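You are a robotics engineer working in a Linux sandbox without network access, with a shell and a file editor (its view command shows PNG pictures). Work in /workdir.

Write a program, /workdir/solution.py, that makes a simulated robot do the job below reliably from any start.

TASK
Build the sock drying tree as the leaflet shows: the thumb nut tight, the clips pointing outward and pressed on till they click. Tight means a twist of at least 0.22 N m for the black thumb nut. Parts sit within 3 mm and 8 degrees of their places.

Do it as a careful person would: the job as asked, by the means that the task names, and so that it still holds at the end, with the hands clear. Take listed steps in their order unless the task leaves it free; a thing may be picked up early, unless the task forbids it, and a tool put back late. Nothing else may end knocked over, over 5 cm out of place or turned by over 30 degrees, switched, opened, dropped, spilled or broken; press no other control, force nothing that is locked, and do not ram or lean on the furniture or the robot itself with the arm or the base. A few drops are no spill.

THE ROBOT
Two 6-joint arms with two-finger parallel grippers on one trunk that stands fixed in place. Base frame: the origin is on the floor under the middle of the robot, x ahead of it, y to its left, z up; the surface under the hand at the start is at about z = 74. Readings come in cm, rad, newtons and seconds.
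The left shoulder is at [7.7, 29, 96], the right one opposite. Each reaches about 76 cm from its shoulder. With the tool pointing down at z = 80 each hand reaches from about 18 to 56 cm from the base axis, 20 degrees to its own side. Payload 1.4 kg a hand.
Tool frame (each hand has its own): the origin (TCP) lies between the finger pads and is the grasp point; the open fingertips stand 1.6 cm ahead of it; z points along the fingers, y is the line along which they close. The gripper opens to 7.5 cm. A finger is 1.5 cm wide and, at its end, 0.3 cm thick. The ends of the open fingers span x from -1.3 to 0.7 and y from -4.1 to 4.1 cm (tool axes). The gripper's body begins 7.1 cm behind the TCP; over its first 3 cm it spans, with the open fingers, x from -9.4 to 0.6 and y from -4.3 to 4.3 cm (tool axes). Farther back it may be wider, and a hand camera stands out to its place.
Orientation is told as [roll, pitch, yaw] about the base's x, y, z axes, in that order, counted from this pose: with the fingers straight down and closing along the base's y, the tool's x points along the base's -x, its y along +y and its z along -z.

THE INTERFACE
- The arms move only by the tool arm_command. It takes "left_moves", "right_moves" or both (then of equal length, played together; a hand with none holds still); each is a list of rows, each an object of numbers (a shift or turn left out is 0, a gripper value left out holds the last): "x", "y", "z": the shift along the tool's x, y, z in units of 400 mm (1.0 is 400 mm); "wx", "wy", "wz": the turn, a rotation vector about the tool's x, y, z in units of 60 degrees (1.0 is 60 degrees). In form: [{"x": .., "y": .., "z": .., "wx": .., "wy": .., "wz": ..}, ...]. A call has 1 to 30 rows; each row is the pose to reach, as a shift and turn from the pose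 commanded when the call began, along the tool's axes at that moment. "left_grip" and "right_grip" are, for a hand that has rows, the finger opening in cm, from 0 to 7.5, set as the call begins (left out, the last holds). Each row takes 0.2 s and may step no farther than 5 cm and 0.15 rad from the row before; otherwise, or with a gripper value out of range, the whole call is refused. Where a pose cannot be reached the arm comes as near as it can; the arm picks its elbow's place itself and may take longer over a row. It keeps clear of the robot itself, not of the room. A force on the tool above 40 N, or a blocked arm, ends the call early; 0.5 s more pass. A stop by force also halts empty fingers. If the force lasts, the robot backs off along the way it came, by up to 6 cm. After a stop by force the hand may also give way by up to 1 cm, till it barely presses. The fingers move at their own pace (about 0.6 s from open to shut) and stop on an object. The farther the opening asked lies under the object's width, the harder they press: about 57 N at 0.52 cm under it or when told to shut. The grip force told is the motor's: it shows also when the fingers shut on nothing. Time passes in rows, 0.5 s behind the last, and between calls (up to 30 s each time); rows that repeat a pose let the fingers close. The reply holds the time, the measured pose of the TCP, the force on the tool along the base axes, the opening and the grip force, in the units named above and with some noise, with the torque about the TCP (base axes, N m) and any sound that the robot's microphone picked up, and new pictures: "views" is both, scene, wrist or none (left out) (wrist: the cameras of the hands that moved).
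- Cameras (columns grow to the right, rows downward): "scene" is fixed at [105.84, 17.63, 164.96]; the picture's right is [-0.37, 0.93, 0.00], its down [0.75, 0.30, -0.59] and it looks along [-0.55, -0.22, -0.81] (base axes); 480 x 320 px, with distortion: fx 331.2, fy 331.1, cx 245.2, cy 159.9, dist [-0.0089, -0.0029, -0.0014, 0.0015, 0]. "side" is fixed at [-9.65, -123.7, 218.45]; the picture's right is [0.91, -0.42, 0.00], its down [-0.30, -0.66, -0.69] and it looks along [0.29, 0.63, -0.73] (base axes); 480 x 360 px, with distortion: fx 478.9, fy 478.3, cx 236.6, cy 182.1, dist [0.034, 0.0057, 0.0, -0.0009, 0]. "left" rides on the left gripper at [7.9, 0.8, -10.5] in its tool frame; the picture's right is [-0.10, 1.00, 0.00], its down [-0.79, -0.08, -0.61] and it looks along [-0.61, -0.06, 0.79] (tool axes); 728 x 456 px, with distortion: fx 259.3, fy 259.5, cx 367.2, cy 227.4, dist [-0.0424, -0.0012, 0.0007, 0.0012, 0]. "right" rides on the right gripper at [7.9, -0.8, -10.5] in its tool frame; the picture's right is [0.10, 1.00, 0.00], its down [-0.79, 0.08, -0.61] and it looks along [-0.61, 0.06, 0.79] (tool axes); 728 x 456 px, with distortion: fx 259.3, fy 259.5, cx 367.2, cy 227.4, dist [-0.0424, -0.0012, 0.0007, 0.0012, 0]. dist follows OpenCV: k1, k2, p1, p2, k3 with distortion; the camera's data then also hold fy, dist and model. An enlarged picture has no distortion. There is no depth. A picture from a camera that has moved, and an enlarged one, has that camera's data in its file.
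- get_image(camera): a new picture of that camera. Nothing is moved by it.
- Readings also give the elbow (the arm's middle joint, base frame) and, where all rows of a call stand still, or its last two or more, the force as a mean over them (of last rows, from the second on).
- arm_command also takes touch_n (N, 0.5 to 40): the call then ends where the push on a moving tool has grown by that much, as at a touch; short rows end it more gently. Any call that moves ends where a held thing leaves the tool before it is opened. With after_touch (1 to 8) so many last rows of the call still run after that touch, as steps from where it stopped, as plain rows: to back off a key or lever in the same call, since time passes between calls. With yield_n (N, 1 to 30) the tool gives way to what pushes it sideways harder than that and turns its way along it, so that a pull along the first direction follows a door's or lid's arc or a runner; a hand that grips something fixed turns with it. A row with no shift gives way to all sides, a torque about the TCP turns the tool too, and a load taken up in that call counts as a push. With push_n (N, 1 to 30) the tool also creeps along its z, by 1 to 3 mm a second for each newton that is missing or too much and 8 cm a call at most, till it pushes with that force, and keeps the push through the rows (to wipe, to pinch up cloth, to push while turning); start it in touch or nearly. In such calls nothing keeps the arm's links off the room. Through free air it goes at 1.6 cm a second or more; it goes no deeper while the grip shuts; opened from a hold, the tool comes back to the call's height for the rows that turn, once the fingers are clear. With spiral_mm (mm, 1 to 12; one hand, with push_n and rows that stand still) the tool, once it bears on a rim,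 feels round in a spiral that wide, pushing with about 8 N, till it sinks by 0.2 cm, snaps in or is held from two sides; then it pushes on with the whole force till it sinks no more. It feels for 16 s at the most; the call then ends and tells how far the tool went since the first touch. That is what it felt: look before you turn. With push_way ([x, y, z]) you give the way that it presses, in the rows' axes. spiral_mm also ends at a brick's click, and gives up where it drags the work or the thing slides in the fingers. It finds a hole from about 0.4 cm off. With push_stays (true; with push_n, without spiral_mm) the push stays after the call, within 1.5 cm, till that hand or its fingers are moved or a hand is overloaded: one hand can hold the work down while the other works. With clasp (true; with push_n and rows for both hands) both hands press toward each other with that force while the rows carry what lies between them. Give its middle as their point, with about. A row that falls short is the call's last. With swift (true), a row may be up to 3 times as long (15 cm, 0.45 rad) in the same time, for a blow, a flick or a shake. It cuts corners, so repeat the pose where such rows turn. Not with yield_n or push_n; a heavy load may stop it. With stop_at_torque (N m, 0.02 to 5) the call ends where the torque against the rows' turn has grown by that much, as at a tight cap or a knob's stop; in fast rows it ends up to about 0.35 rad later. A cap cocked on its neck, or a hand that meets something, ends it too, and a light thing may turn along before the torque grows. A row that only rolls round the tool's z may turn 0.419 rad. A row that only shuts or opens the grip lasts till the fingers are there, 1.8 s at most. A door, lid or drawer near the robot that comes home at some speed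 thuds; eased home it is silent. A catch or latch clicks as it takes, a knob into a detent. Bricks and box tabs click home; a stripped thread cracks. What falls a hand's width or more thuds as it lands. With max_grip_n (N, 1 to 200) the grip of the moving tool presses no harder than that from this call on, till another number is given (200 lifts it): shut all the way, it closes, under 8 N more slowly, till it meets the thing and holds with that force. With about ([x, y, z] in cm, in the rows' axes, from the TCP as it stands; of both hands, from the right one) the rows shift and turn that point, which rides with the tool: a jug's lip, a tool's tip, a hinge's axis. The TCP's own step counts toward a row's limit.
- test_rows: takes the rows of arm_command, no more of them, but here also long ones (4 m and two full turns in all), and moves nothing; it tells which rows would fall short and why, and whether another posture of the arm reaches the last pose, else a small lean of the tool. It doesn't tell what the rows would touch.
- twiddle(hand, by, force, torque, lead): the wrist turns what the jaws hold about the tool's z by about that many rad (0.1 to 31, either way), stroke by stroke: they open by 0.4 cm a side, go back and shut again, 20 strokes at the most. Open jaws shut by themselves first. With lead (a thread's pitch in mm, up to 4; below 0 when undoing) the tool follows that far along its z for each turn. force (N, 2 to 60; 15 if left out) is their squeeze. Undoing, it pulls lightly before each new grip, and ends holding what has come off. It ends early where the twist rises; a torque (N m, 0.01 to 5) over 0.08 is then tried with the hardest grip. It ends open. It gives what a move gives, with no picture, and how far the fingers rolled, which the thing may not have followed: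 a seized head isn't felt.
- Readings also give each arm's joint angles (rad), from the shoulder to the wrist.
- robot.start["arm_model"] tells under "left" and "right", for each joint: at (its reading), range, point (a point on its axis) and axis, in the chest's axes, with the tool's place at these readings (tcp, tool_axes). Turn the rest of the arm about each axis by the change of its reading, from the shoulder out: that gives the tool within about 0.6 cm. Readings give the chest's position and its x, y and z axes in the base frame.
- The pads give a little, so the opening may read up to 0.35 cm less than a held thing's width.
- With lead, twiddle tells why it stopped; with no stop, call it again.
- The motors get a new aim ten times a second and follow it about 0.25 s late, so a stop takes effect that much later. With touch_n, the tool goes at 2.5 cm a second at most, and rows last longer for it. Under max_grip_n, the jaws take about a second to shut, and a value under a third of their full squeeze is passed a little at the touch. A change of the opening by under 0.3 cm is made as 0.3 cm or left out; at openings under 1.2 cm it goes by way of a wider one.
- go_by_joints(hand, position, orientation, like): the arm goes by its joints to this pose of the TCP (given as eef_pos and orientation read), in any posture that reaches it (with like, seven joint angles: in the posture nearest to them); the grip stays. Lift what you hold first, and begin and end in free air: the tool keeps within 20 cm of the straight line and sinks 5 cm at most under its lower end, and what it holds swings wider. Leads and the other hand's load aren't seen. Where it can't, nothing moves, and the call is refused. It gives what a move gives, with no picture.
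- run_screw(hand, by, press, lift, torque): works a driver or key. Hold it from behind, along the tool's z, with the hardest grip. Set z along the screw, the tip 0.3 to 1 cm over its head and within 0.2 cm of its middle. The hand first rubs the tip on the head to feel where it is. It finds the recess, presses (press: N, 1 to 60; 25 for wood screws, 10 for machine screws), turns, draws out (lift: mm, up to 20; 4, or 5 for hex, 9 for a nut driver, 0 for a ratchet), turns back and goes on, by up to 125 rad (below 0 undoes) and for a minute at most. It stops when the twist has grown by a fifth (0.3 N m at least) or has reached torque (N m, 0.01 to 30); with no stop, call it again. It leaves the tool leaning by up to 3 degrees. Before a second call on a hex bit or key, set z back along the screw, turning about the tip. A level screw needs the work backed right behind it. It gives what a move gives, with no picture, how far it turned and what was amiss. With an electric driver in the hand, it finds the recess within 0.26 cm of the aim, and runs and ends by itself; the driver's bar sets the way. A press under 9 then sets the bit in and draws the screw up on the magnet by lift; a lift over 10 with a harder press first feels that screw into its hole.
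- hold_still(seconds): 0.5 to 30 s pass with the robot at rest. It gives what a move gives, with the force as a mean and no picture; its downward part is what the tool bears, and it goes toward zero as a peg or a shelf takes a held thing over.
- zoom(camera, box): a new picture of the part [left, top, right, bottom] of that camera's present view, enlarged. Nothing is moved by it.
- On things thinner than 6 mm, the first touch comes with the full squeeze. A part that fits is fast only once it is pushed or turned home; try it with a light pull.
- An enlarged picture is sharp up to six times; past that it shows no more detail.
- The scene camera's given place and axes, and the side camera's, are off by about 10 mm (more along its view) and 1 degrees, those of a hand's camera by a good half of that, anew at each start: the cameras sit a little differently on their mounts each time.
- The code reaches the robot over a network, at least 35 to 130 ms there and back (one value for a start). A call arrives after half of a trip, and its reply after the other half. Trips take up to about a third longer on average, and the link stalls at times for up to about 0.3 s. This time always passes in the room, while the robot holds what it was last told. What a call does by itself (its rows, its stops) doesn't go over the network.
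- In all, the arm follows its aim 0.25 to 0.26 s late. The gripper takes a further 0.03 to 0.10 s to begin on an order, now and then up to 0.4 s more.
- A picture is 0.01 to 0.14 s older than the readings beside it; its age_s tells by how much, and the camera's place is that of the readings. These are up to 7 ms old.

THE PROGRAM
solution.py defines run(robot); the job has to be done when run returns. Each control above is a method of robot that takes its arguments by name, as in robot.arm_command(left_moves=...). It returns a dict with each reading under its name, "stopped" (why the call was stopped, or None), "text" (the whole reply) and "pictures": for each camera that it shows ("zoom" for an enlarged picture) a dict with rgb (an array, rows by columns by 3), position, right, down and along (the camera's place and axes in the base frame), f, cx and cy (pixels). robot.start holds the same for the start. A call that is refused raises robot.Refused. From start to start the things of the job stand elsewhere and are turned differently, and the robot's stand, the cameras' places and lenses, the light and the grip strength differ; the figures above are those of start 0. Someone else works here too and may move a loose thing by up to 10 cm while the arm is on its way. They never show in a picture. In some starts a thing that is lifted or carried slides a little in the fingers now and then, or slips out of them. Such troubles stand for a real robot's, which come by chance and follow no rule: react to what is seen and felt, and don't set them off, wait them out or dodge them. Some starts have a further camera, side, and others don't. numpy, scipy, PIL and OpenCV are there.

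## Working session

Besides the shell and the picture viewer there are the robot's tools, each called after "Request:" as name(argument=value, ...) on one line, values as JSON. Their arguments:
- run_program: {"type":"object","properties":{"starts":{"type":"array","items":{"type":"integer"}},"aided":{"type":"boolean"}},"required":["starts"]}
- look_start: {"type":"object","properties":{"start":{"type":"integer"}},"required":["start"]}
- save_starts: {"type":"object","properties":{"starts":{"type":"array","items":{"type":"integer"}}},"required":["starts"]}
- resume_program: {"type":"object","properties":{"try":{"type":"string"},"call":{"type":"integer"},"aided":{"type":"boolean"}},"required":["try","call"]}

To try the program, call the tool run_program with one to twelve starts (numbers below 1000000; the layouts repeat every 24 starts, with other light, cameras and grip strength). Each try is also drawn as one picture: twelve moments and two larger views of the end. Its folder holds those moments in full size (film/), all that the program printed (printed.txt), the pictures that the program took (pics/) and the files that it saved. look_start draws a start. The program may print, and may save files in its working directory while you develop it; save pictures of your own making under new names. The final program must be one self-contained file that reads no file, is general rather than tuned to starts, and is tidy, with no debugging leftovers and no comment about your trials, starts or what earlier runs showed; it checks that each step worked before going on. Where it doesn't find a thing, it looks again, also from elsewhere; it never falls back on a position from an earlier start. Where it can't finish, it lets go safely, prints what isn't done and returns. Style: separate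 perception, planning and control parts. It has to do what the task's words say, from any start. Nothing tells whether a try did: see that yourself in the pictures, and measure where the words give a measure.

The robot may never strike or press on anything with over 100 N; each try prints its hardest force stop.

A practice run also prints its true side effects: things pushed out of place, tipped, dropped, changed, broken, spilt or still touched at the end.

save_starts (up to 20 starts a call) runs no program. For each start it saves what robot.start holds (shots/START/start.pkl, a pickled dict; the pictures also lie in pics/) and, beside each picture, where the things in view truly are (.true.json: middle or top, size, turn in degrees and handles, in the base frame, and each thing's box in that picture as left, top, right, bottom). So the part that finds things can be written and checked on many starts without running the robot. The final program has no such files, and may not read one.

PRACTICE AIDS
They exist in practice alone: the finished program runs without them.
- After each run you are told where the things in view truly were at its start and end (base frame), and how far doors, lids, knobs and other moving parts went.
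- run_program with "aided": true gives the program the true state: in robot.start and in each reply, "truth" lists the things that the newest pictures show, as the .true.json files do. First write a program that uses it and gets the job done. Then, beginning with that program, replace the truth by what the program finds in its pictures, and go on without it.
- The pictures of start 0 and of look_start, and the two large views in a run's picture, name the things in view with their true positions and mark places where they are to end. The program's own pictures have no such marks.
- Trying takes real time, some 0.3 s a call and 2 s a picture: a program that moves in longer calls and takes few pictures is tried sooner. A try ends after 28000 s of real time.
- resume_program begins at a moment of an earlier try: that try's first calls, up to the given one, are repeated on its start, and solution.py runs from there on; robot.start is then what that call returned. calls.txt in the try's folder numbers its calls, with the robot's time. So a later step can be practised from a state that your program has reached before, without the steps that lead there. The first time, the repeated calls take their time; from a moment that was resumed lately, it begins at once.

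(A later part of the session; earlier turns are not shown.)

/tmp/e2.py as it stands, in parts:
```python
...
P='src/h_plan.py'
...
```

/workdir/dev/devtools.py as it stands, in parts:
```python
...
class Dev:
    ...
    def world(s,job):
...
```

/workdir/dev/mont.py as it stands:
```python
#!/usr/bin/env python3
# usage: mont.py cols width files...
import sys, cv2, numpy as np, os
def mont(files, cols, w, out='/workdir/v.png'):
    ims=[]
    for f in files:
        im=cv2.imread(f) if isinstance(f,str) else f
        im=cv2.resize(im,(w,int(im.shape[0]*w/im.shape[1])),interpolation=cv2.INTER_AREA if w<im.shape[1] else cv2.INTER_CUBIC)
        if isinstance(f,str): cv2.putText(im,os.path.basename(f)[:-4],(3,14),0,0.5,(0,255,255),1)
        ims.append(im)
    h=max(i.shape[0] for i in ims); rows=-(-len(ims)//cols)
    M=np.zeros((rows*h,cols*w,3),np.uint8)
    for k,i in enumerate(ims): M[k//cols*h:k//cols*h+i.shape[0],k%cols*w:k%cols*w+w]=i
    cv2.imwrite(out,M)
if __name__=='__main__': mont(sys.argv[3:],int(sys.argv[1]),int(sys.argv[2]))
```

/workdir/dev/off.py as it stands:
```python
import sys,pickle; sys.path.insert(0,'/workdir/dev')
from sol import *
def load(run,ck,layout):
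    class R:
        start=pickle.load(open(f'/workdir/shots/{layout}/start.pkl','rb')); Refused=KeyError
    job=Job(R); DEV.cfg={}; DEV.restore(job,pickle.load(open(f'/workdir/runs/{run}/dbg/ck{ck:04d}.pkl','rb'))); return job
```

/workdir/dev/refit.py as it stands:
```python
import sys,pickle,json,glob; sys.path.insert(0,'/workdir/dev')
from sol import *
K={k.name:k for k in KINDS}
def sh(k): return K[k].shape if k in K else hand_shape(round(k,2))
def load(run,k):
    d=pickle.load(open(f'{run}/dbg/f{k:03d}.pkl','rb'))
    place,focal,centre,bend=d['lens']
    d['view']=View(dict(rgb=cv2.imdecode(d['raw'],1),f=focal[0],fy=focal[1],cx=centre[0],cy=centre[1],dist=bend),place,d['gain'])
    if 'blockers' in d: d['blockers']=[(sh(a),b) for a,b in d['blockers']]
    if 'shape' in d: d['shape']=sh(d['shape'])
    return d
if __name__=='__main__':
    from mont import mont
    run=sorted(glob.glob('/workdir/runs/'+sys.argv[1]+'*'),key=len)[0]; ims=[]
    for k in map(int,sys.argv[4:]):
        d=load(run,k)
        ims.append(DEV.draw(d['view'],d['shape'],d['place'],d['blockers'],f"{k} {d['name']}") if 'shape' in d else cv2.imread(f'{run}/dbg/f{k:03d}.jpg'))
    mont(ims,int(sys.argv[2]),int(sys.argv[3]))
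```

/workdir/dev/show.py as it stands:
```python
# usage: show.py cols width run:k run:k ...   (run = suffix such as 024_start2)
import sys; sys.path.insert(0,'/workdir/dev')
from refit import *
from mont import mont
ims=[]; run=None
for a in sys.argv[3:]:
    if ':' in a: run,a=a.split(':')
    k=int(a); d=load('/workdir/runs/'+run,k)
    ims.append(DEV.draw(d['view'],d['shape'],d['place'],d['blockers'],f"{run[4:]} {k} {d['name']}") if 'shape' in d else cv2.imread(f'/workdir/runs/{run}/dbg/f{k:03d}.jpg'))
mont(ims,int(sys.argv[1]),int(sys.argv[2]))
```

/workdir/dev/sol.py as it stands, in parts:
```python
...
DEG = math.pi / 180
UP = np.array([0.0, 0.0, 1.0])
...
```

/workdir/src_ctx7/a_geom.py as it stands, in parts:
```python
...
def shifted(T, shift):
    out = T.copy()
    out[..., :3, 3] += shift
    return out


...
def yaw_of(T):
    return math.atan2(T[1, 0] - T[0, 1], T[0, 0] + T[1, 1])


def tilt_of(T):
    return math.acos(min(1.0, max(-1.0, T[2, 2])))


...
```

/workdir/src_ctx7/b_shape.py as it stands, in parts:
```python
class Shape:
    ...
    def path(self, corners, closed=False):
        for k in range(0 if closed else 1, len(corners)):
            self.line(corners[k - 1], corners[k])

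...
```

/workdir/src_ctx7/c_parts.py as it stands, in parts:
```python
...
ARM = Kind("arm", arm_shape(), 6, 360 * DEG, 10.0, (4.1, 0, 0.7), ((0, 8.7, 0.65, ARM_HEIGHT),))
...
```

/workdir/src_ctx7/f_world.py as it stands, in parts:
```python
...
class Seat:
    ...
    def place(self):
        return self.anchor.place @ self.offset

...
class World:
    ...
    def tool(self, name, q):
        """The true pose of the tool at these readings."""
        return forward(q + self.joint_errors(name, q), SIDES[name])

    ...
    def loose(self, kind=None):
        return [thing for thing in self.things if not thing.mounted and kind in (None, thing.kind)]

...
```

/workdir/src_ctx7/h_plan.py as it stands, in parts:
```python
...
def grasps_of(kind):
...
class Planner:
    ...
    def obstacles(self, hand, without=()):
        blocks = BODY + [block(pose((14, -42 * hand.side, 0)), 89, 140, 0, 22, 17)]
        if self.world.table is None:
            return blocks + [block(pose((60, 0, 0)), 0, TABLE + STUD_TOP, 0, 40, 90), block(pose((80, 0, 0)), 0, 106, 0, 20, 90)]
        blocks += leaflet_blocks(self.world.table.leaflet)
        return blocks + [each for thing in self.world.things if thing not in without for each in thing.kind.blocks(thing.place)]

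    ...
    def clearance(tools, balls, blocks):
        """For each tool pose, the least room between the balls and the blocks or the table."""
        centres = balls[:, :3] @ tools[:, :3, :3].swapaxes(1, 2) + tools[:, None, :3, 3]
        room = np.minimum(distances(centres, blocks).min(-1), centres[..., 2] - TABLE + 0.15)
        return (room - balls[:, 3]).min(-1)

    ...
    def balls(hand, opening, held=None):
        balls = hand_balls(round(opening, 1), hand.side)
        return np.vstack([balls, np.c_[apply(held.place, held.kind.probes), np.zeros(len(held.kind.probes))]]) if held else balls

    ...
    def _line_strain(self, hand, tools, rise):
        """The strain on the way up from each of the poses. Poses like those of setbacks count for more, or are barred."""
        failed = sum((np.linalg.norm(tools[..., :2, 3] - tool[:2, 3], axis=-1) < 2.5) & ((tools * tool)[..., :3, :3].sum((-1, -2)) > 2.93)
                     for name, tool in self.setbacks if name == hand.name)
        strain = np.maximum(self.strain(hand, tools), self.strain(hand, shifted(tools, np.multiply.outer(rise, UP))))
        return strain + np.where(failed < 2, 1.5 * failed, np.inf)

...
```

```bash
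cd /workdir && grep -n '##' runs/028_start22/dbg/log.txt | grep -E 'thing|leaflet|edges|grasp|TROUBLE|cal' | cut -c1-200; cat > /tmp/b.py <<'E'
import sys; sys.path.insert(0,'/workdir/dev')
from off import *
job=load('028_start22',456,22); P=job.planner
t=job.world.loose(ARM)[0]; print(t.middle,yaw_of(t.place)/DEG)
hand=job.hands[0]
G=grasps_of(ARM); tools=t.place@np.array([g.tool for g in G])
st=P._line_strain(hand,tools,[g.rise for g in G]); print(np.isfinite(st).sum())
for k in np.nonzero(np.isfinite(st))[0]:
    g=G[k]; tl=np.array([shifted(tools[k],h*UP) for h in (0,1.7,3.5)])
    print(round(st[k],2),round(180-tilt_of(g.tool)/DEG),round(g.skew/DEG),g.tool[:3,3],P.clearance(tl,P.balls(hand,g.opening),P.obstacles(hand,[t])))
E
python3 /tmp/b.py
```

```text
95:  97 ## thing arm [29.22 -2.23 74.  ] yaw -93.4 tilt 0.0 3 
96:  97 ## thing arm [44.42 15.23 73.99] yaw 145.4 tilt 0.0 3 
97:  97 ## thing arm [54.05 27.19 74.01] yaw 171.8 tilt 0.0 3 
98:  97 ## thing arm [58.78 16.07 74.01] yaw 112.7 tilt 0.0 3 
99:  97 ## thing arm [60.19  3.87 73.99] yaw -140.9 tilt 0.0 3 
100:  97 ## thing arm [73.64 29.94 74.  ] yaw 84.6 tilt 0.0 3 
101:  97 ## thing clamp collar [55.11 42.24 74.  ] yaw -0.0 tilt 0.0 6 
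102:  97 ## thing clip [ 30.13 -18.82  74.  ] yaw -158.2 tilt 0.0 2 
103:  97 ## thing clip [ 36.03 -45.28  74.04] yaw 131.7 tilt 0.0 3 
104:  97 ## thing clip [ 39.82 -18.93  74.  ] yaw -159.3 tilt 0.0 1 
105:  97 ## thing clip [ 46.61 -27.7   74.02] yaw 111.0 tilt 0.0 2 
106:  97 ## thing clip [ 58.45 -12.21  74.01] yaw -1.3 tilt 0.0 3 
107:  97 ## thing clip [ 26.3  -40.    73.99] yaw -128.8 tilt 0.0 2 
108:  97 ## thing drip collar [ 53.13 -50.22  74.  ] yaw 2.2 tilt 0.1 5 
109:  97 ## thing hub [39.7  45.28 74.01] yaw 8.4 tilt 0.1 3 
110:  97 ## thing stand [41.85 -1.01 73.98] yaw 0.5 tilt 0.1 1 
111:  97 ## thing thumb nut [ 63.98 -26.91  73.95] yaw 0.0 tilt 0.0 7 
112:  97 ## cal left [-2.28 -0.37 -1.   -3.58 -0.05 -0.62  0.    0.04  0.05  0.3   0.42  0.  ] mount [ 0.57  0.35 -0.14  0.05  0.54  0.27] bias [-1.47  0.45 -1.48  1.68 -0.42 -0.63]
113:  97 ## cal right [-2.67 -1.02  0.49  1.1   0.11  0.64  0.    0.06  0.06  0.33  0.55  0.  ] mount [-0.52  0.01  0.17 -0.21 -0.06  0.46] bias [ 1.18 -1.86  0.5  -1.3  -3.02  1.62]
114:  97 ## leaflet (array([68.8 ,  0.93, 74.  ]), -8)
115:  97 ## edges [  1.    -0.03 -24.     0.03   1.    64.5   -0.03  -1.    61.  ]
118:  97 ## grasp arm left [29.23 -2.03 74.7 ] cost 1.004 pitch 5.0 skew 0.0
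143: 117 ## grasp clip right [ 39.89 -18.81  74.6 ] cost 1.412 pitch 5.0 skew 0.0
167: 136 ## grasp clip right [ 58.25 -12.18  74.61] cost 1.774 pitch 20.0 skew 0.0
192: 155 ## grasp clip right [ 30.14 -18.75  74.6 ] cost 1.863 pitch 5.0 skew 0.0
213: 173 ## grasp arm right [60.21  4.   74.69] cost 6.594 pitch 40.0 skew 0.0
232: 189 ## grasp stand right [41.71 -1.   75.18] cost 0.153 pitch 15.0 skew 0.0
255: 205 ## grasp drip collar right [ 53.  -50.2  74.7] cost 2.196 pitch 5.0 skew 0.0
323: 257 ## grasp hub left [39.59 45.3  74.41] cost 2.184 pitch 20.0 skew 0.0
375: 296 ## grasp arm left [44.41 15.13 74.69] cost 1.716 pitch 5.0 skew 0.0
415: 325 ## grasp arm left [36.17 24.02 74.7 ] cost 1.778 pitch 15.0 skew 0.0
451: 352 ## grasp arm right [ 56.74 -14.87  74.7 ] cost 2.667 pitch 15.0 skew 0.0
492: 382 ## grasp arm left [54.08 27.2  74.71] cost 2.938 pitch 10.0 skew 0.0
529: 410 ## grasp arm left [58.67 15.93 74.71] cost 3.959 pitch 20.0 skew 0.0
552: 428 ## grasp arm left [53.98 18.04 74.7 ] cost 3.025 pitch 15.0 skew 0.0
587: 456 ## TROUBLE no hand can bring the arm to its place ['build', 'advance']
591: 457 ## TROUBLE no hand can bring the arm to its place ['build', 'advance']
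595: 458 ## TROUBLE no hand can bring the arm to its place ['build', 'advance']
599: 459 ## TROUBLE no hand can bring the arm to its place ['build', 'advance']
603: 460 ## TROUBLE no hand can bring the arm to its place ['build', 'advance']
607: 461 ## TROUBLE no hand can bring the arm to its place ['build', 'advance']
611: 462 ## TROUBLE no hand can bring the arm to its place ['build', 'advance']
615: 463 ## TROUBLE no hand can bring the arm to its place ['build', 'advance']
619: 464 ## TROUBLE no hand can bring the arm to its place ['build', 'advance']
620: 464 ## thing arm [73.45 29.99 74.  ] yaw 84.6 tilt 0.0 3 
621: 464 ## thing arm [31.52  1.11 86.6 ] yaw 132.4 tilt 0.3 1 mounted
622: 464 ## thing arm [39.84 -8.09 86.6 ] yaw -48.0 tilt 0.3 1 mounted
623: 464 ## thing arm [29.62 -4.75 86.63] yaw -168.2 tilt 0.3 1 mounted
624: 464 ## thing arm [37.66  2.4  86.57] yaw 71.3 tilt 0.3 1 mounted
625: 464 ## thing arm [41.71 -2.18 86.63] yaw 12.2 tilt 0.9 1 mounted
626: 464 ## thing clamp collar [54.92 42.28 74.01] yaw -0.0 tilt 0.0 6 
627: 464 ## thing clip [ 35.86 -45.23  74.04] yaw 131.7 tilt 0.0 3 
628: 464 ## thing clip [ 46.44 -27.65  74.02] yaw 111.0 tilt 0.0 2 
629: 464 ## thing clip [ 26.13 -39.92  73.99] yaw -128.8 tilt 0.0 2 
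630: 464 ## thing clip [ 38.89 -32.96  74.  ] yaw -179.8 tilt 0.0 1 
631: 464 ## thing clip [ 53.83 -27.08  74.  ] yaw -39.3 tilt 0.0 1 
632: 464 ## thing clip [ 44.88 -38.96  74.  ] yaw 179.9 tilt 0.0 1 
633: 464 ## thing drip collar [35.52 -3.54 76.03] yaw 43.7 tilt 0.1 1 mounted
634: 464 ## thing hub [35.69 -3.48 86.  ] yaw -48.1 tilt 0.3 26 mounted
635: 464 ## thing stand [35.63 -3.49 74.  ] yaw 12.0 tilt 0.3 19 mounted
636: 464 ## thing thumb nut [ 63.81 -26.86  73.95] yaw 0.0 tilt 0.0 7 
637: 464 ## cal left [-2.28 -0.85 -0.48 -3.57  0.   -0.64  0.    0.06  0.03  0.29  0.38  0.  ] mount [ 0.59  0.36 -0.16  0.05  0.51  0.28] bias [ 0.76  0.76 -2.48  0.81 -1.33  0.32]
638: 464 ## cal right [-2.59 -1.18  0.96  0.94 -0.1   0.71  0.    0.05  0.07  0.46  0.96  0.  ] mount [-0.49  0.01  0.13 -0.21 -0.14  0.46] bias [ 0.03 -0.17  1.15 -4.15 -1.82  1.58]
639: 464 ## leaflet (array([68.8 ,  0.93, 74.  ]), -8)
640: 464 ## edges [  1.    -0.03 -24.     0.03   1.    64.5   -0.03  -1.    61.  ]
[73.43 29.79 74.7 ] 84.5564078915902
0
```

```bash
cd /workdir && ls runs/028_start22; python3 - <<'E'
import json,glob
T={}
for f in glob.glob('/workdir/shots/22/pics/*.true.json'):
    for t in json.load(open(f))['things']: T[tuple(t['centre'])]=t
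for c,t in T.items(): print(t['name'],c,t['yaw'])
E
sed -n 1,95p runs/028_start22/dbg/log.txt | grep -E 'fit' | cut -c1-170; python3 dev/show.py 2 600 028_start16:360 361 362
```

```text
calls.txt
dbg
film
film.png
pics
printed.txt
solution.py
drying tree stand (41.6, 0.2, 83.1) -161.0
drip collar (54.8, -48.3, 75.5) 69.0
yellow hub (37.1, 46.7, 76.1) 74.0
green arm (52.2, 29.2, 74.7) 174.0
green arm (28.7, -1.2, 74.7) -91.0
green arm (57.4, 18.4, 74.7) 115.0
green arm (59.4, 6.2, 74.7) -138.0
green arm (71.7, 32.8, 74.7) 87.0
green arm (43.1, 16.9, 74.7) 148.0
blue clamp collar (52.6, 44.3, 75.2) -70.0
orange sock clip (58.4, -9.9, 74.6) 1.0
orange sock clip (40.0, -17.4, 74.6) -157.0
orange sock clip (27.5, -39.1, 74.6) -127.0
orange sock clip (37.4, -44.0, 74.6) 134.0
orange sock clip (47.2, -26.0, 74.6) 113.0
orange sock clip (30.3, -17.7, 74.6) -156.0
   5 fit 1 fingers OK seen 20.9 out 1.00 det 1.00 col 1.00 at [24.71 21.33 97.9 ] yaw -132.0 tilt 179.5 d [ 6.99 -2.42 -0.44] [-0.08 -0.62  0.07]
   7 fit 2 fingers OK seen 20.9 out 0.99 det 0.99 col 0.86 at [23.98 21.54 97.93] yaw 79.1 tilt 179.4 d [-0.01  0.02 -0.03] [-0.04 -0.   -0.08]
   9 fit 4 new stand OK seen 58.8 out 0.99 det 0.92 col 0.98 at [39.15  1.37 71.53] yaw 0.5 tilt 4.7 d [ 24.89  -6.56 -24.68] [1.55 4.41 0.45]
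  10 fit 5 new hub OK seen 139.8 out 0.98 det 0.76 col 1.00 at [38.59 46.75 74.42] yaw 9.0 tilt 0.4 d [-0.59 -1.79  4.18] [0.41 0.17 9.03]
  11 fit 6 new drip collar OK seen 86.4 out 0.72 det 0.87 col 0.69 at [ 51.2  -50.22  74.32] yaw 2.2 tilt 0.2 d [-4.31 11.69  3.16] [-0.21  0.06  2.19]
  12 fit 7 new drip collar BAD seen 59.0 out 0.37 det 0.34 col 0.58 at [74.33 13.41 73.99] yaw 0.4 tilt 0.0 d [24.52 36.9  -0.07] [0.   0.02 0.38]
  13 fit 8 new thumb nut OK seen 18.5 out 0.99 det 0.98 col 1.00 at [ 60.49 -27.6   73.98] yaw 0.0 tilt 0.0 d [ 4.32 -0.47 -0.24] [0.02 0.04 0.05]
  14 fit 9 new arm OK seen 41.9 out 0.99 det 0.99 col 0.98 at [27.96  3.1  74.01] yaw -96.8 tilt 0.0 d [ 7.89 81.89  0.15] [  0.04   0.02 175.76]
  15 fit 10 new arm OK seen 44.0 out 0.98 det 0.95 col 0.73 at [47.02 12.75 73.99] yaw 141.9 tilt 0.0 d [ 2.02 -3.75 -0.06] [ 0.    0.02 -4.41]
  16 fit 11 new arm OK seen 43.6 out 0.98 det 0.98 col 0.76 at [58.24 25.87 73.99] yaw 168.2 tilt 0.0 d [ 4.91 -2.38 -0.08] [-0.    0.03 -3.6 ]
  17 fit 12 new arm OK seen 43.6 out 1.00 det 0.96 col 0.99 at [59.49 11.31 73.99] yaw 109.2 tilt 0.0 d [ 3.28 -2.   -0.05] [ 0.01  0.   -1.64]
  18 fit 13 new clip OK seen 29.2 out 0.93 det 0.93 col 1.00 at [ 29.44 -17.05  73.97] yaw -161.7 tilt 0.0 d [41.99 15.62 -0.26] [ -0.05  -0.01 172.23]
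  19 fit 14 new clip OK seen 30.2 out 0.98 det 0.94 col 1.00 at [ 33.18 -46.4   73.98] yaw 128.3 tilt 0.0 d [ 1.28 -4.02 -0.17] [ 0.02  0.   -6.18]
  20 fit 15 new clip OK seen 30.6 out 0.95 det 0.94 col 1.00 at [ 39.28 -17.86  73.99] yaw -162.4 tilt 0.0 d [42.67 14.95 -0.14] [ -0.02  -0.   170.42]
  21 fit 16 new clip OK seen 32.6 out 0.95 det 0.96 col 1.00 at [ 44.2  -29.83  74.  ] yaw 107.8 tilt 0.0 d [ 0.9  -1.87 -0.03] [ 0.01  0.   -4.78]
  24 fit 18 hub OK seen 142.2 out 1.00 det 0.76 col 1.00 at [40.78 46.87 74.49] yaw 4.6 tilt 0.9 d [ 0.15 11.12  4.88] [0.7  0.55 0.44]
  25 fit 19 arm OK seen 43.7 out 0.97 det 0.96 col 0.95 at [47.97 13.27 74.1 ] yaw 145.4 tilt 0.1 d [-0.76  0.72  0.99] [-0.1  -0.07  0.11]
  26 fit 20 new arm OK seen 43.4 out 1.00 det 0.99 col 1.00 at [63.59  7.51 73.97] yaw -140.0 tilt 0.0 d [67.35 52.1  -0.33] [  -0.04    0.02 -175.13]
  27 fit 21 arm OK seen 43.6 out 0.99 det 0.96 col 0.99 at [58.17 27.45 73.96] yaw 172.4 tilt 0.1 d [-0.66 -0.11 -0.35] [-0.02  0.06  0.06]
  28 fit 22 new arm OK seen 40.4 out 0.98 det 0.99 col 0.99 at [73.04 25.01 73.99] yaw 84.1 tilt 0.0 d [ 1.99  2.1  -0.15] [-0.04  0.03  2.46]
  29 fit 23 new clip BAD seen 25.2 out 0.39 det 0.40 col 0.40 at [ 57.4 -11.8  74. ] yaw -22.3 tilt 0.0 d [-35.21  18.52  -0.04] [   0.      0.01 -170.74]
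  32 fit 25 drip collar OK seen 87.6 out 0.77 det 0.89 col 0.68 at [ 52.55 -49.84  73.87] yaw 2.2 tilt 0.1 d [ 3.69  7.64 -1.37] [0.14 0.09 0.04]
  33 fit 26 thumb nut OK seen 18.2 out 0.97 det 0.98 col 1.00 at [ 63.44 -26.99  74.08] yaw -0.1 tilt 0.1 d [0.22 0.79 0.85] [ 0.06 -0.08 -0.13]
  34 fit 27 arm OK seen 43.7 out 0.99 det 0.98 col 1.00 at [60.33 11.7  73.87] yaw 112.3 tilt 0.1 d [ 0.29 -0.83 -1.33] [-0.08 -0.07 -0.17]
  35 fit 28 new clip OK seen 29.4 out 0.88 det 0.90 col 0.98 at [ 55.82 -12.53  73.99] yaw -1.9 tilt 0.0 d [-40.78   0.15  -0.1 ] [  0.04   0.   178.14]
  38 fit 30 new clamp collar OK seen 49.2 out 0.98 det 0.92 col 1.00 at [55.09 42.02 74.13] yaw -0.0 tilt 0.2 d [ 3.34 -1.02  1.31] [ 0.07 -0.22 -0.04]
  39 fit 31 arm OK seen 43.6 out 1.00 det 0.98 col 1.00 at [58.13 26.32 73.99] yaw 171.7 tilt 0.1 d [-0.22  0.55 -0.12] [-0.03  0.1   0.25]
  40 fit 32 arm OK seen 40.4 out 0.97 det 0.98 col 1.00 at [29.22  1.83 73.99] yaw -93.7 tilt 0.0 d [-0.06  0.06 -0.1 ] [ 0.   -0.03  0.02]
  41 fit 33 arm OK seen 43.4 out 0.99 det 0.99 col 0.84 at [60.23 11.79 73.98] yaw 112.4 tilt 0.1 d [ 0.09  0.12 -0.23] [0.03 0.05 0.02]
  42 fit 34 new clip OK seen 30.7 out 0.99 det 0.98 col 0.99 at [ 27.16 -38.51  73.99] yaw -129.1 tilt 0.0 d [29.41 28.83 -0.07] [   0.01    0.02 -174.83]
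  45 fit 36 hub OK seen 143.4 out 0.96 det 0.78 col 1.00 at [39.69 45.02 74.07] yaw 8.0 tilt 0.1 d [-0.35 -0.61  0.62] [0.   0.   0.43]
  46 fit 37 clamp collar OK seen 48.9 out 0.99 det 0.89 col 1.00 at [55.14 41.9  73.98] yaw -0.1 tilt 0.1 d [-0.05 -0.34 -0.24] [ 0.03  0.05 -0.11]
  47 fit 38 arm OK seen 45.4 out 0.81 det 0.83 col 1.00 at [47.85 12.52 73.94] yaw 145.1 tilt 0.1 d [ 0.07  0.29 -0.56] [ 0.06 -0.02 -0.03]
  50 fit 40 clamp collar OK seen 48.9 out 0.99 det 0.89 col 1.00 at [55.05 42.13 74.  ] yaw 0.2 tilt 0.2 d [-0.76  2.27 -0.01] [0.16 0.05 0.2 ]
  51 fit 41 arm OK seen 40.4 out 1.00 det 1.00 col 1.00 at [73.3  25.21 73.96] yaw 84.6 tilt 0.0 d [ 2.46  0.2  -0.44] [ 0.04 -0.    0.02]
  54 fit 43 clamp collar OK seen 51.8 out 0.97 det 0.90 col 1.00 at [54.97 42.42 74.09] yaw 0.1 tilt 0.3 d [-0.91  2.69  0.92] [ 0.14 -0.21  0.09]
  55 fit 44 arm OK seen 42.1 out 0.98 det 0.99 col 1.00 at [73.13 25.51 74.02] yaw 84.6 tilt 0.0 d [-0.08 -0.27  0.24] [ 0.02 -0.02 -0.11]
  59 fit 45 fingers OK seen 20.9 out 0.99 det 0.99 col 1.00 at [ 23.57 -21.44  98.1 ] yaw 83.7 tilt 179.4 d [-5.24  0.68  1.69] [-0.37 -0.14  0.29]
  61 fit 46 fingers OK seen 20.9 out 1.00 det 1.00 col 0.92 at [ 24.13 -21.5   97.95] yaw -20.8 tilt 179.5 d [-0.01 -0.06  0.16] [ 0.11 -0.03  0.13]
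  63 fit 48 clamp collar OK seen 49.4 out 1.00 det 0.92 col 0.98 at [51.52 45.5  74.6 ] yaw 3.7 tilt 0.8 d [-34.95  33.52   5.99] [ 0.77 -0.35  3.74]
  64 fit 49 new thumb nut BAD seen 18.1 out 0.25 det 0.22 col 0.42 at [ 29.26 -69.4   73.32] yaw 0.2 tilt 0.4 d [-1.28  0.06 -6.8 ] [ 0.26 -0.3   0.17]
  65 fit 50 arm OK seen 44.0 out 1.00 det 0.99 col 0.66 at [29.24  2.29 74.13] yaw -93.6 tilt 0.3 d [-2.92  3.27  1.23] [-0.11  0.22 -0.52]
  66 fit 51 clip OK seen 29.3 out 0.92 det 0.92 col 0.99 at [ 27.86 -38.45  73.97] yaw -128.6 tilt 0.0 d [ 0.28 -0.16 -0.27] [ 0.   -0.05 -0.07]
  69 fit 53 thumb nut OK seen 17.9 out 0.99 det 0.99 col 1.00 at [ 64.14 -27.03  74.38] yaw -0.4 tilt 0.3 d [ 1.77 -2.74  3.9 ] [-0.1  -0.32 -0.42]
  70 fit 54 arm OK seen 43.6 out 1.00 det 0.99 col 0.98 at [63.44  6.88 73.97] yaw -140.3 tilt 0.2 d [-2.08  0.41 -0.28] [-0.17 -0.    0.02]
  71 fit 55 clip OK seen 25.5 out 0.95 det 0.95 col 0.99 at [ 32.46 -17.96  73.76] yaw -157.9 tilt 0.3 d [ 1.16  1.19 -2.34] [-0.03 -0.25 -0.12]
  74 fit 57 clamp collar OK seen 49.4 out 0.99 det 0.90 col 1.00 at [55.27 41.76 73.72] yaw -0.2 tilt 0.2 d [ 2.72 -3.53 -2.77] [-0.22  0.06 -0.18]
  75 fit 58 thumb nut OK seen 17.4 out 1.00 det 0.99 col 1.00 at [ 63.75 -27.38  74.28] yaw 0.1 tilt 0.1 d [ 0.52 -2.66  2.94] [-0.11 -0.09  0.08]
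  76 fit 59 arm OK seen 45.5 out 0.95 det 0.92 col 1.00 at [63.37  6.39 73.97] yaw -140.9 tilt 0.1 d [ 0.08 -0.48 -0.36] [ 0.08  0.   -0.01]
  79 fit 61 drip collar OK seen 85.4 out 0.89 det 0.94 col 0.86 at [ 52.45 -50.76  74.24] yaw 1.9 tilt 0.4 d [-2.82 -2.49  2.24] [-0.24  0.29 -0.29]
  80 fit 62 new drip collar BAD seen 84.2 out 0.10 det 0.18 col 0.13 at [19.09 35.85 72.05] yaw 0.5 tilt 1.6 d [-11.05  53.06 -19.45] [-1.57  0.32  0.51]
  81 fit 63 thumb nut OK seen 17.8 out 0.99 det 0.99 col 1.00 at [ 63.32 -27.33  74.04] yaw 0.3 tilt 0.1 d [-2.75 -2.15  0.61] [0.07 0.01 0.3 ]
  82 fit 64 clip OK seen 25.2 out 0.97 det 0.97 col 0.99 at [ 37.17 -46.88  73.98] yaw 131.5 tilt 0.0 d [-0.46  3.45 -0.14] [-0.   -0.02  0.02]
  85 fit 66 clip OK seen 30.4 out 0.99 det 0.93 col 0.98 at [ 37.51 -47.09  74.03] yaw 131.8 tilt 0.1 d [ 0.37 -1.59  0.  ] [-0.14  0.02  0.08]
  86 fit 67 clip OK seen 30.4 out 0.90 det 0.90 col 0.99 at [ 47.31 -29.72  74.01] yaw 110.9 tilt 0.0 d [-0.78  1.17  0.14] [ 0.01 -0.04 -0.13]
  87 fit 68 clip OK seen 30.8 out 0.96 det 0.95 col 0.99 at [ 56.34 -12.16  73.95] yaw -1.3 tilt 0.1 d [ 0.19 -0.2  -0.46] [-0.04  0.03  0.23]
  90 fit 70 drip collar OK seen 87.0 out 0.84 det 0.90 col 0.70 at [ 53.11 -50.53  74.18] yaw 2.0 tilt 0.4 d [-1.51 -3.31  1.73] [-0.33  0.04 -0.23]
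  91 fit 71 thumb nut OK seen 17.5 out 0.99 det 0.99 col 1.00 at [ 64.1  -26.91  73.84] yaw 0.1 tilt 0.1 d [ 0.55 -1.08 -1.34] [-0.1   0.02  0.01]
  92 fit 72 new thumb nut BAD seen 18.4 out 0.36 det 0.34 col 0.44 at [ 74.77 -70.98  74.  ] yaw -0.0 tilt 0.0 d [-1.69 -9.26 -0.01] [-0.    0.01 -0.01]
  93 fit 73 clip OK seen 31.0 out 0.94 det 0.95 col 0.98 at [ 56.31 -12.07  73.98] yaw -1.2 tilt 0.0 d [-0.09  0.9  -0.14] [-0.01 -0.02  0.07]
  96 fit 75 drip collar OK seen 85.4 out 0.85 det 0.93 col 0.85 at [ 52.87 -50.68  74.08] yaw 2.0 tilt 0.5 d [-3.05 -4.25  0.76] [-0.36  0.2  -0.15]
  97 fit 76 thumb nut OK seen 17.3 out 1.00 det 1.00 col 0.98 at [ 63.78 -27.03  73.97] yaw 0.2 tilt 0.1 d [-1.74 -1.08  0.2 ] [-0.02  0.04  0.19]
```

View /workdir/v.png

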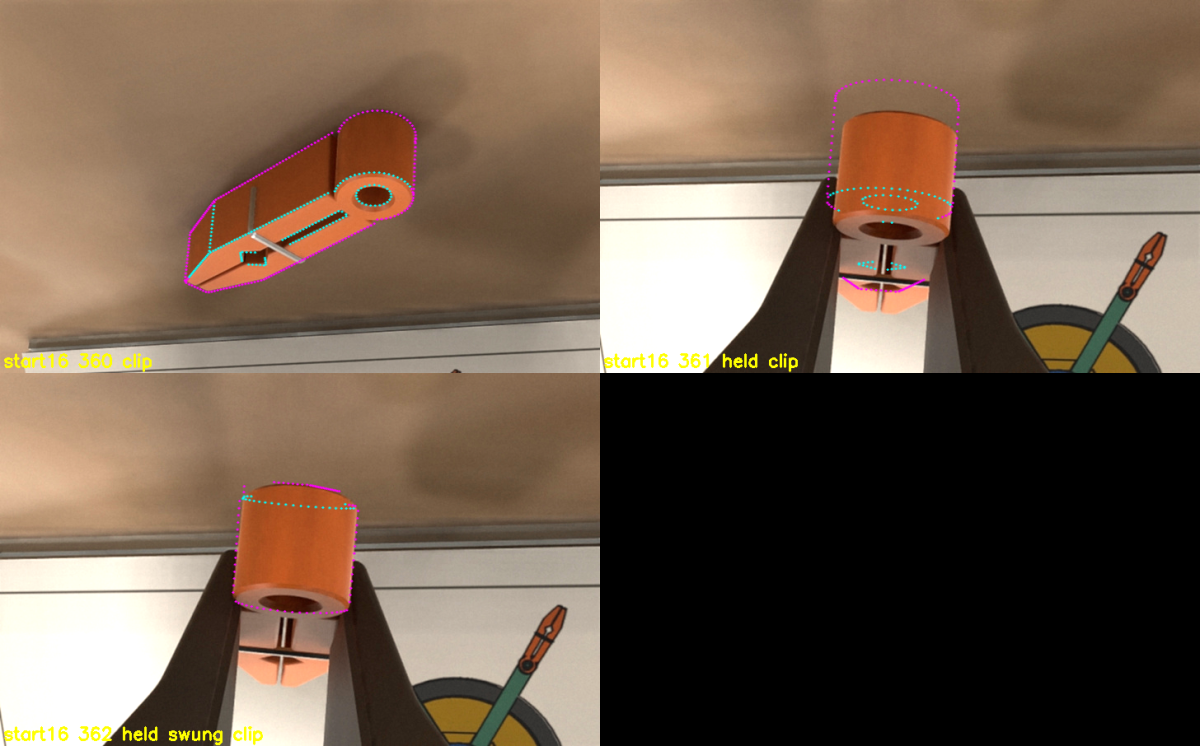

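```bash
cd /workdir && ls runs | tr '\n' ' '; echo; for f in runs/*/dbg/log.txt; do grep -n -i 'left the tool\|slipped' $f | head -20 | cut -c1-200 | sed "s|^|$(echo $f | cut -d/ -f2) |"; done; df -h /workdir | tail -1
```

```text
003_start8 004_start8 005_start0 006_start0 007_start0 007_start21 007_start6 008_start0 009_start0 010_start0 011_start0 012_start0 012_start6 013_start0 013_start6 014_start0 015_start0 016_start0 017_start0 017_start6 018_start0 019_start0 020_start0 021_start0 022_start0 023_start0 024_start1 024_start10 024_start11 024_start12 024_start2 024_start20 024_start22 024_start3 024_start4 024_start5 024_start7 024_start9 025_start0 026_start1 027_start1 028_start13 028_start14 028_start15 028_start16 028_start17 028_start18 028_start19 028_start21 028_start22 028_start23 028_start4 028_start8 
028_start15 713: 535 ## reply stopped in row 7 (left hand): the held thing left the tool; the commanded pose is now the measured one ['stopped in row 7 (left hand): the held thing left the tool; the commanded pos
028_start15 714: 535 ## TROUBLE the left arm was stopped: stopped in row 7 (left hand): the held thing left the tool; the commanded pose is now the measured one ['build', 'recover', 'put_down', 'travel', 'travel'
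028_start15 716: 536 ## TROUBLE the arm slipped out of the left hand ['build', 'recover', 'glide', 'follow', '_send']
028_start16 146: 119 ## reply stopped in row 5 (left hand): the held thing left the tool; the commanded pose is now the measured one ['stopped in row 5 (left hand): the held thing left the tool; the commanded pos
028_start16 147: 119 ## TROUBLE the left arm was stopped: stopped in row 5 (left hand): the held thing left the tool; the commanded pose is now the measured one ['build', 'set_up_stand', 'take', 'glide', 'follow'
028_start16 149: 120 ## TROUBLE the arm slipped out of the left hand ['build', 'recover', 'glide', 'follow', '_send']
028_start16 305: 241 ## reply stopped in row 6 (left hand): the held thing left the tool; the commanded pose is now the measured one ['stopped in row 6 (left hand): the held thing left the tool; the commanded pos
028_start16 306: 241 ## TROUBLE the left arm was stopped: stopped in row 6 (left hand): the held thing left the tool; the commanded pose is now the measured one ['build', 'advance', 'take', 'glide', 'follow', '_s
028_start16 308: 242 ## TROUBLE the hub slipped out of the left hand ['build', 'recover', 'glide', 'follow', '_send']
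028_start17 335: 266 ## reply stopped in row 6 (left hand): the held thing left the tool; the commanded pose is now the measured one ['stopped in row 6 (left hand): the held thing left the tool; the commanded pos
028_start17 336: 266 ## TROUBLE the left arm was stopped: stopped in row 6 (left hand): the held thing left the tool; the commanded pose is now the measured one ['build', 'advance', 'take', 'glide', 'follow', '_s
028_start17 338: 267 ## TROUBLE the hub slipped out of the left hand ['build', 'recover', 'glide', 'follow', '_send']
028_start18 319: 243 ## reply stopped in row 6 (left hand): the held thing left the tool; the commanded pose is now the measured one ['stopped in row 6 (left hand): the held thing left the tool; the commanded pos
028_start18 320: 243 ## TROUBLE the left arm was stopped: stopped in row 6 (left hand): the held thing left the tool; the commanded pose is now the measured one ['build', 'advance', 'take', 'glide', 'follow', '_s
028_start18 322: 244 ## TROUBLE the hub slipped out of the left hand ['build', 'recover', 'glide', 'follow', '_send']
028_start23 239: 193 ## reply stopped in row 5 (right hand): the held thing left the tool; the commanded pose is now the measured one ['stopped in row 5 (right hand): the held thing left the tool; the commanded p
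028_start23 240: 193 ## TROUBLE the right arm was stopped: stopped in row 5 (right hand): the held thing left the tool; the commanded pose is now the measured one ['build', 'advance', 'mount', 'travel', 'travel',
028_start23 242: 194 ## TROUBLE the drip collar slipped out of the right hand ['build', 'recover', 'glide', 'follow', '_send']
028_start23 371: 288 ## reply stopped in row 8 (left hand): the held thing left the tool; the commanded pose is now the measured one ['stopped in row 8 (left hand): the held thing left the tool; the commanded pos
028_start23 372: 288 ## TROUBLE the left arm was stopped: stopped in row 8 (left hand): the held thing left the tool; the commanded pose is now the measured one ['build', 'advance', 'mount', 'travel', 'travel', '
028_start23 374: 289 ## TROUBLE the hub slipped out of the left hand ['build', 'recover', 'glide', 'follow', '_send']
028_start4 527: 405 ## reply stopped in row 7 (left hand): the held thing left the tool; the commanded pose is now the measured one ['stopped in row 7 (left hand): the held thing left the tool; the commanded pos
028_start4 528: 405 ## TROUBLE the left arm was stopped: stopped in row 7 (left hand): the held thing left the tool; the commanded pose is now the measured one ['build', 'advance', 'take', 'glide', 'follow', '_s
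028_start4 530: 406 ## TROUBLE the arm slipped out of the left hand ['build', 'recover', 'glide', 'follow', '_send']
028_start4 589: 453 ## reply stopped in row 9 (left hand): the held thing left the tool; the commanded pose is now the measured one ['heard: thud', 'stopped in row 9 (left hand): the held thing left the tool; th
028_start4 590: 453 ## TROUBLE the left arm was stopped: stopped in row 9 (left hand): the held thing left the tool; the commanded pose is now the measured one ['build', 'advance', 'mount', 'travel', 'travel', '
028_start4 592: 454 ## TROUBLE the arm slipped out of the left hand ['build', 'recover', 'glide', 'follow', '_send']
/dev/vda        252G  7.0G   75G   9% /
```

```bash
cd /workdir && python3 - <<'E'
import json,glob,math
R=[]
for s in range(24):
    T={}
    for f in glob.glob(f'/workdir/shots/{s}/pics/*.true.json'):
        for t in json.load(open(f))['things']: T[tuple(t['centre'])]=t
    for c,t in T.items():
        d,side=min((math.hypot(c[0]-6,c[1]-30*k),k) for k in(1,-1))
        b=math.degrees(math.atan2(c[1]-30*side,c[0]-6))
        R.append((round(d,1),s,t['name'],c[:2],round((t['yaw']-b+90)%180-90)))
R.sort()
for r in R[-16:]: print(r)
for r in R[:8]: print(r)
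E
cat dev/refit.py dev/show.py dev/ev.py
```

```text
(61.9, 15, 'orange sock clip', (67.5, -36.7), 86)
(62.0, 19, 'green arm', (61.8, -2.9), 27)
(62.1, 19, 'drip collar', (58.8, -62.7), -19)
(62.2, 10, 'orange sock clip', (65.0, -49.7), 61)
(62.9, 4, 'green arm', (68.9, 28.0), 12)
(63.2, 5, 'green arm', (62.7, -2.1), 24)
(63.8, 16, 'orange sock clip', (68.2, -16.0), -73)
(64.6, 7, 'orange sock clip', (70.4, -24.7), 42)
(65.4, 1, 'green arm', (71.4, 32.0), -72)
(65.7, 11, 'orange sock clip', (71.7, -31.3), -33)
(65.8, 14, 'green arm', (71.7, 33.6), -15)
(65.8, 22, 'green arm', (71.7, 32.8), 85)
(66.1, 14, 'drip collar', (70.4, -45.1), -7)
(66.2, 20, 'green arm', (71.8, 22.6), -37)
(66.7, 13, 'green arm', (72.7, 30.9), -9)
(68.6, 20, 'orange sock clip', (74.5, -33.7), -37)
(14.7, 4, 'green arm', (20.6, 28.2), -76)
(15.0, 21, 'blue clamp collar', (20.9, 31.4), -13)
(17.2, 6, 'green arm', (22.8, 26.5), 81)
(19.7, 2, 'orange sock clip', (23.6, -21.2), -88)
(19.7, 17, 'orange sock clip', (25.6, -27.7), -30)
(19.8, 4, 'orange sock clip', (22.5, -19.1), -73)
(20.7, 9, 'orange sock clip', (21.8, -43.3), -29)
(20.8, 2, 'orange sock clip', (25.3, -37.7), 4)
import sys,pickle,json,glob; sys.path.insert(0,'/workdir/dev')
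from sol import *
K={k.name:k for k in KINDS}
def sh(k): return K[k].shape if k in K else hand_shape(round(k,2))
def load(run,k):
    d=pickle.load(open(f'{run}/dbg/f{k:03d}.pkl','rb'))
    place,focal,centre,bend=d['lens']
    d['view']=View(dict(rgb=cv2.imdecode(d['raw'],1),f=focal[0],fy=focal[1],cx=centre[0],cy=centre[1],dist=bend),place,d['gain'])
    if 'blockers' in d: d['blockers']=[(sh(a),b) for a,b in d['blockers']]
    if 'shape' in d: d['shape']=sh(d['shape'])
    return d
if __name__=='__main__':
    from mont import mont
    run=sorted(glob.glob('/workdir/runs/'+sys.argv[1]+'*'),key=len)[0]; ims=[]
    for k in map(int,sys.argv[4:]):
        d=load(run,k)
        ims.append(DEV.draw(d['view'],d['shape'],d['place'],d['blockers'],f"{k} {d['name']}") if 'shape' in d else cv2.imread(f'{run}/dbg/f{k:03d}.jpg'))
    mont(ims,int(sys.argv[2]),int(sys.argv[3]))
# usage: show.py cols width run:k run:k ...   (run = suffix such as 024_start2)
import sys; sys.path.insert(0,'/workdir/dev')
from refit import *
from mont import mont
ims=[]; run=None
for a in sys.argv[3:]:
    if ':' in a: run,a=a.split(':')
    k=int(a); d=load('/workdir/runs/'+run,k)
    ims.append(DEV.draw(d['view'],d['shape'],d['place'],d['blockers'],f"{run[4:]} {k} {d['name']}") if 'shape' in d else cv2.imread(f'/workdir/runs/{run}/dbg/f{k:03d}.jpg'))
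mont(ims,int(sys.argv[1]),int(sys.argv[2]))
#!/usr/bin/env python3
# compact event line per run: usage ev.py RUNPREFIX
import sys,glob,re
for d in sorted(glob.glob('/workdir/runs/'+sys.argv[1]+'*'),key=lambda s:(s.split('_')[0],int(s.split('start')[1]))):
    out=[]
    for l in open(d+'/dbg/log.txt'):
        w=l.split()
        if len(w)<3 or w[1]!='##': continue
        k=w[2]
        if k=='mount': out.append(f'\n   {w[0]} M:{w[3]}')  if False else out.append(f'| {w[0]}:{w[3]}')
        elif k=='stuck': out.append(f's{float(w[3]):.0f}')
        elif k=='put': out.append(f'[{w[4]}]')
        elif k=='TROUBLE': out.append(f'<{w[0]} '+' '.join(w[3:]).split('[')[0].replace('the ','')[:34]+'>')
        elif k=='press' and 'snap' in l: out.append('snap'+w[3])
        elif k=='reply' and 'snap' not in l: out.append(f'!{w[0]}'+' '.join(w[3:])[:50])
    print(d.split('/')[-1],re.sub(r'(s\d+)( \1)+',lambda m:f'{m.group(1)}x{len(m.group(0).split())}',' '.join(out)))
```

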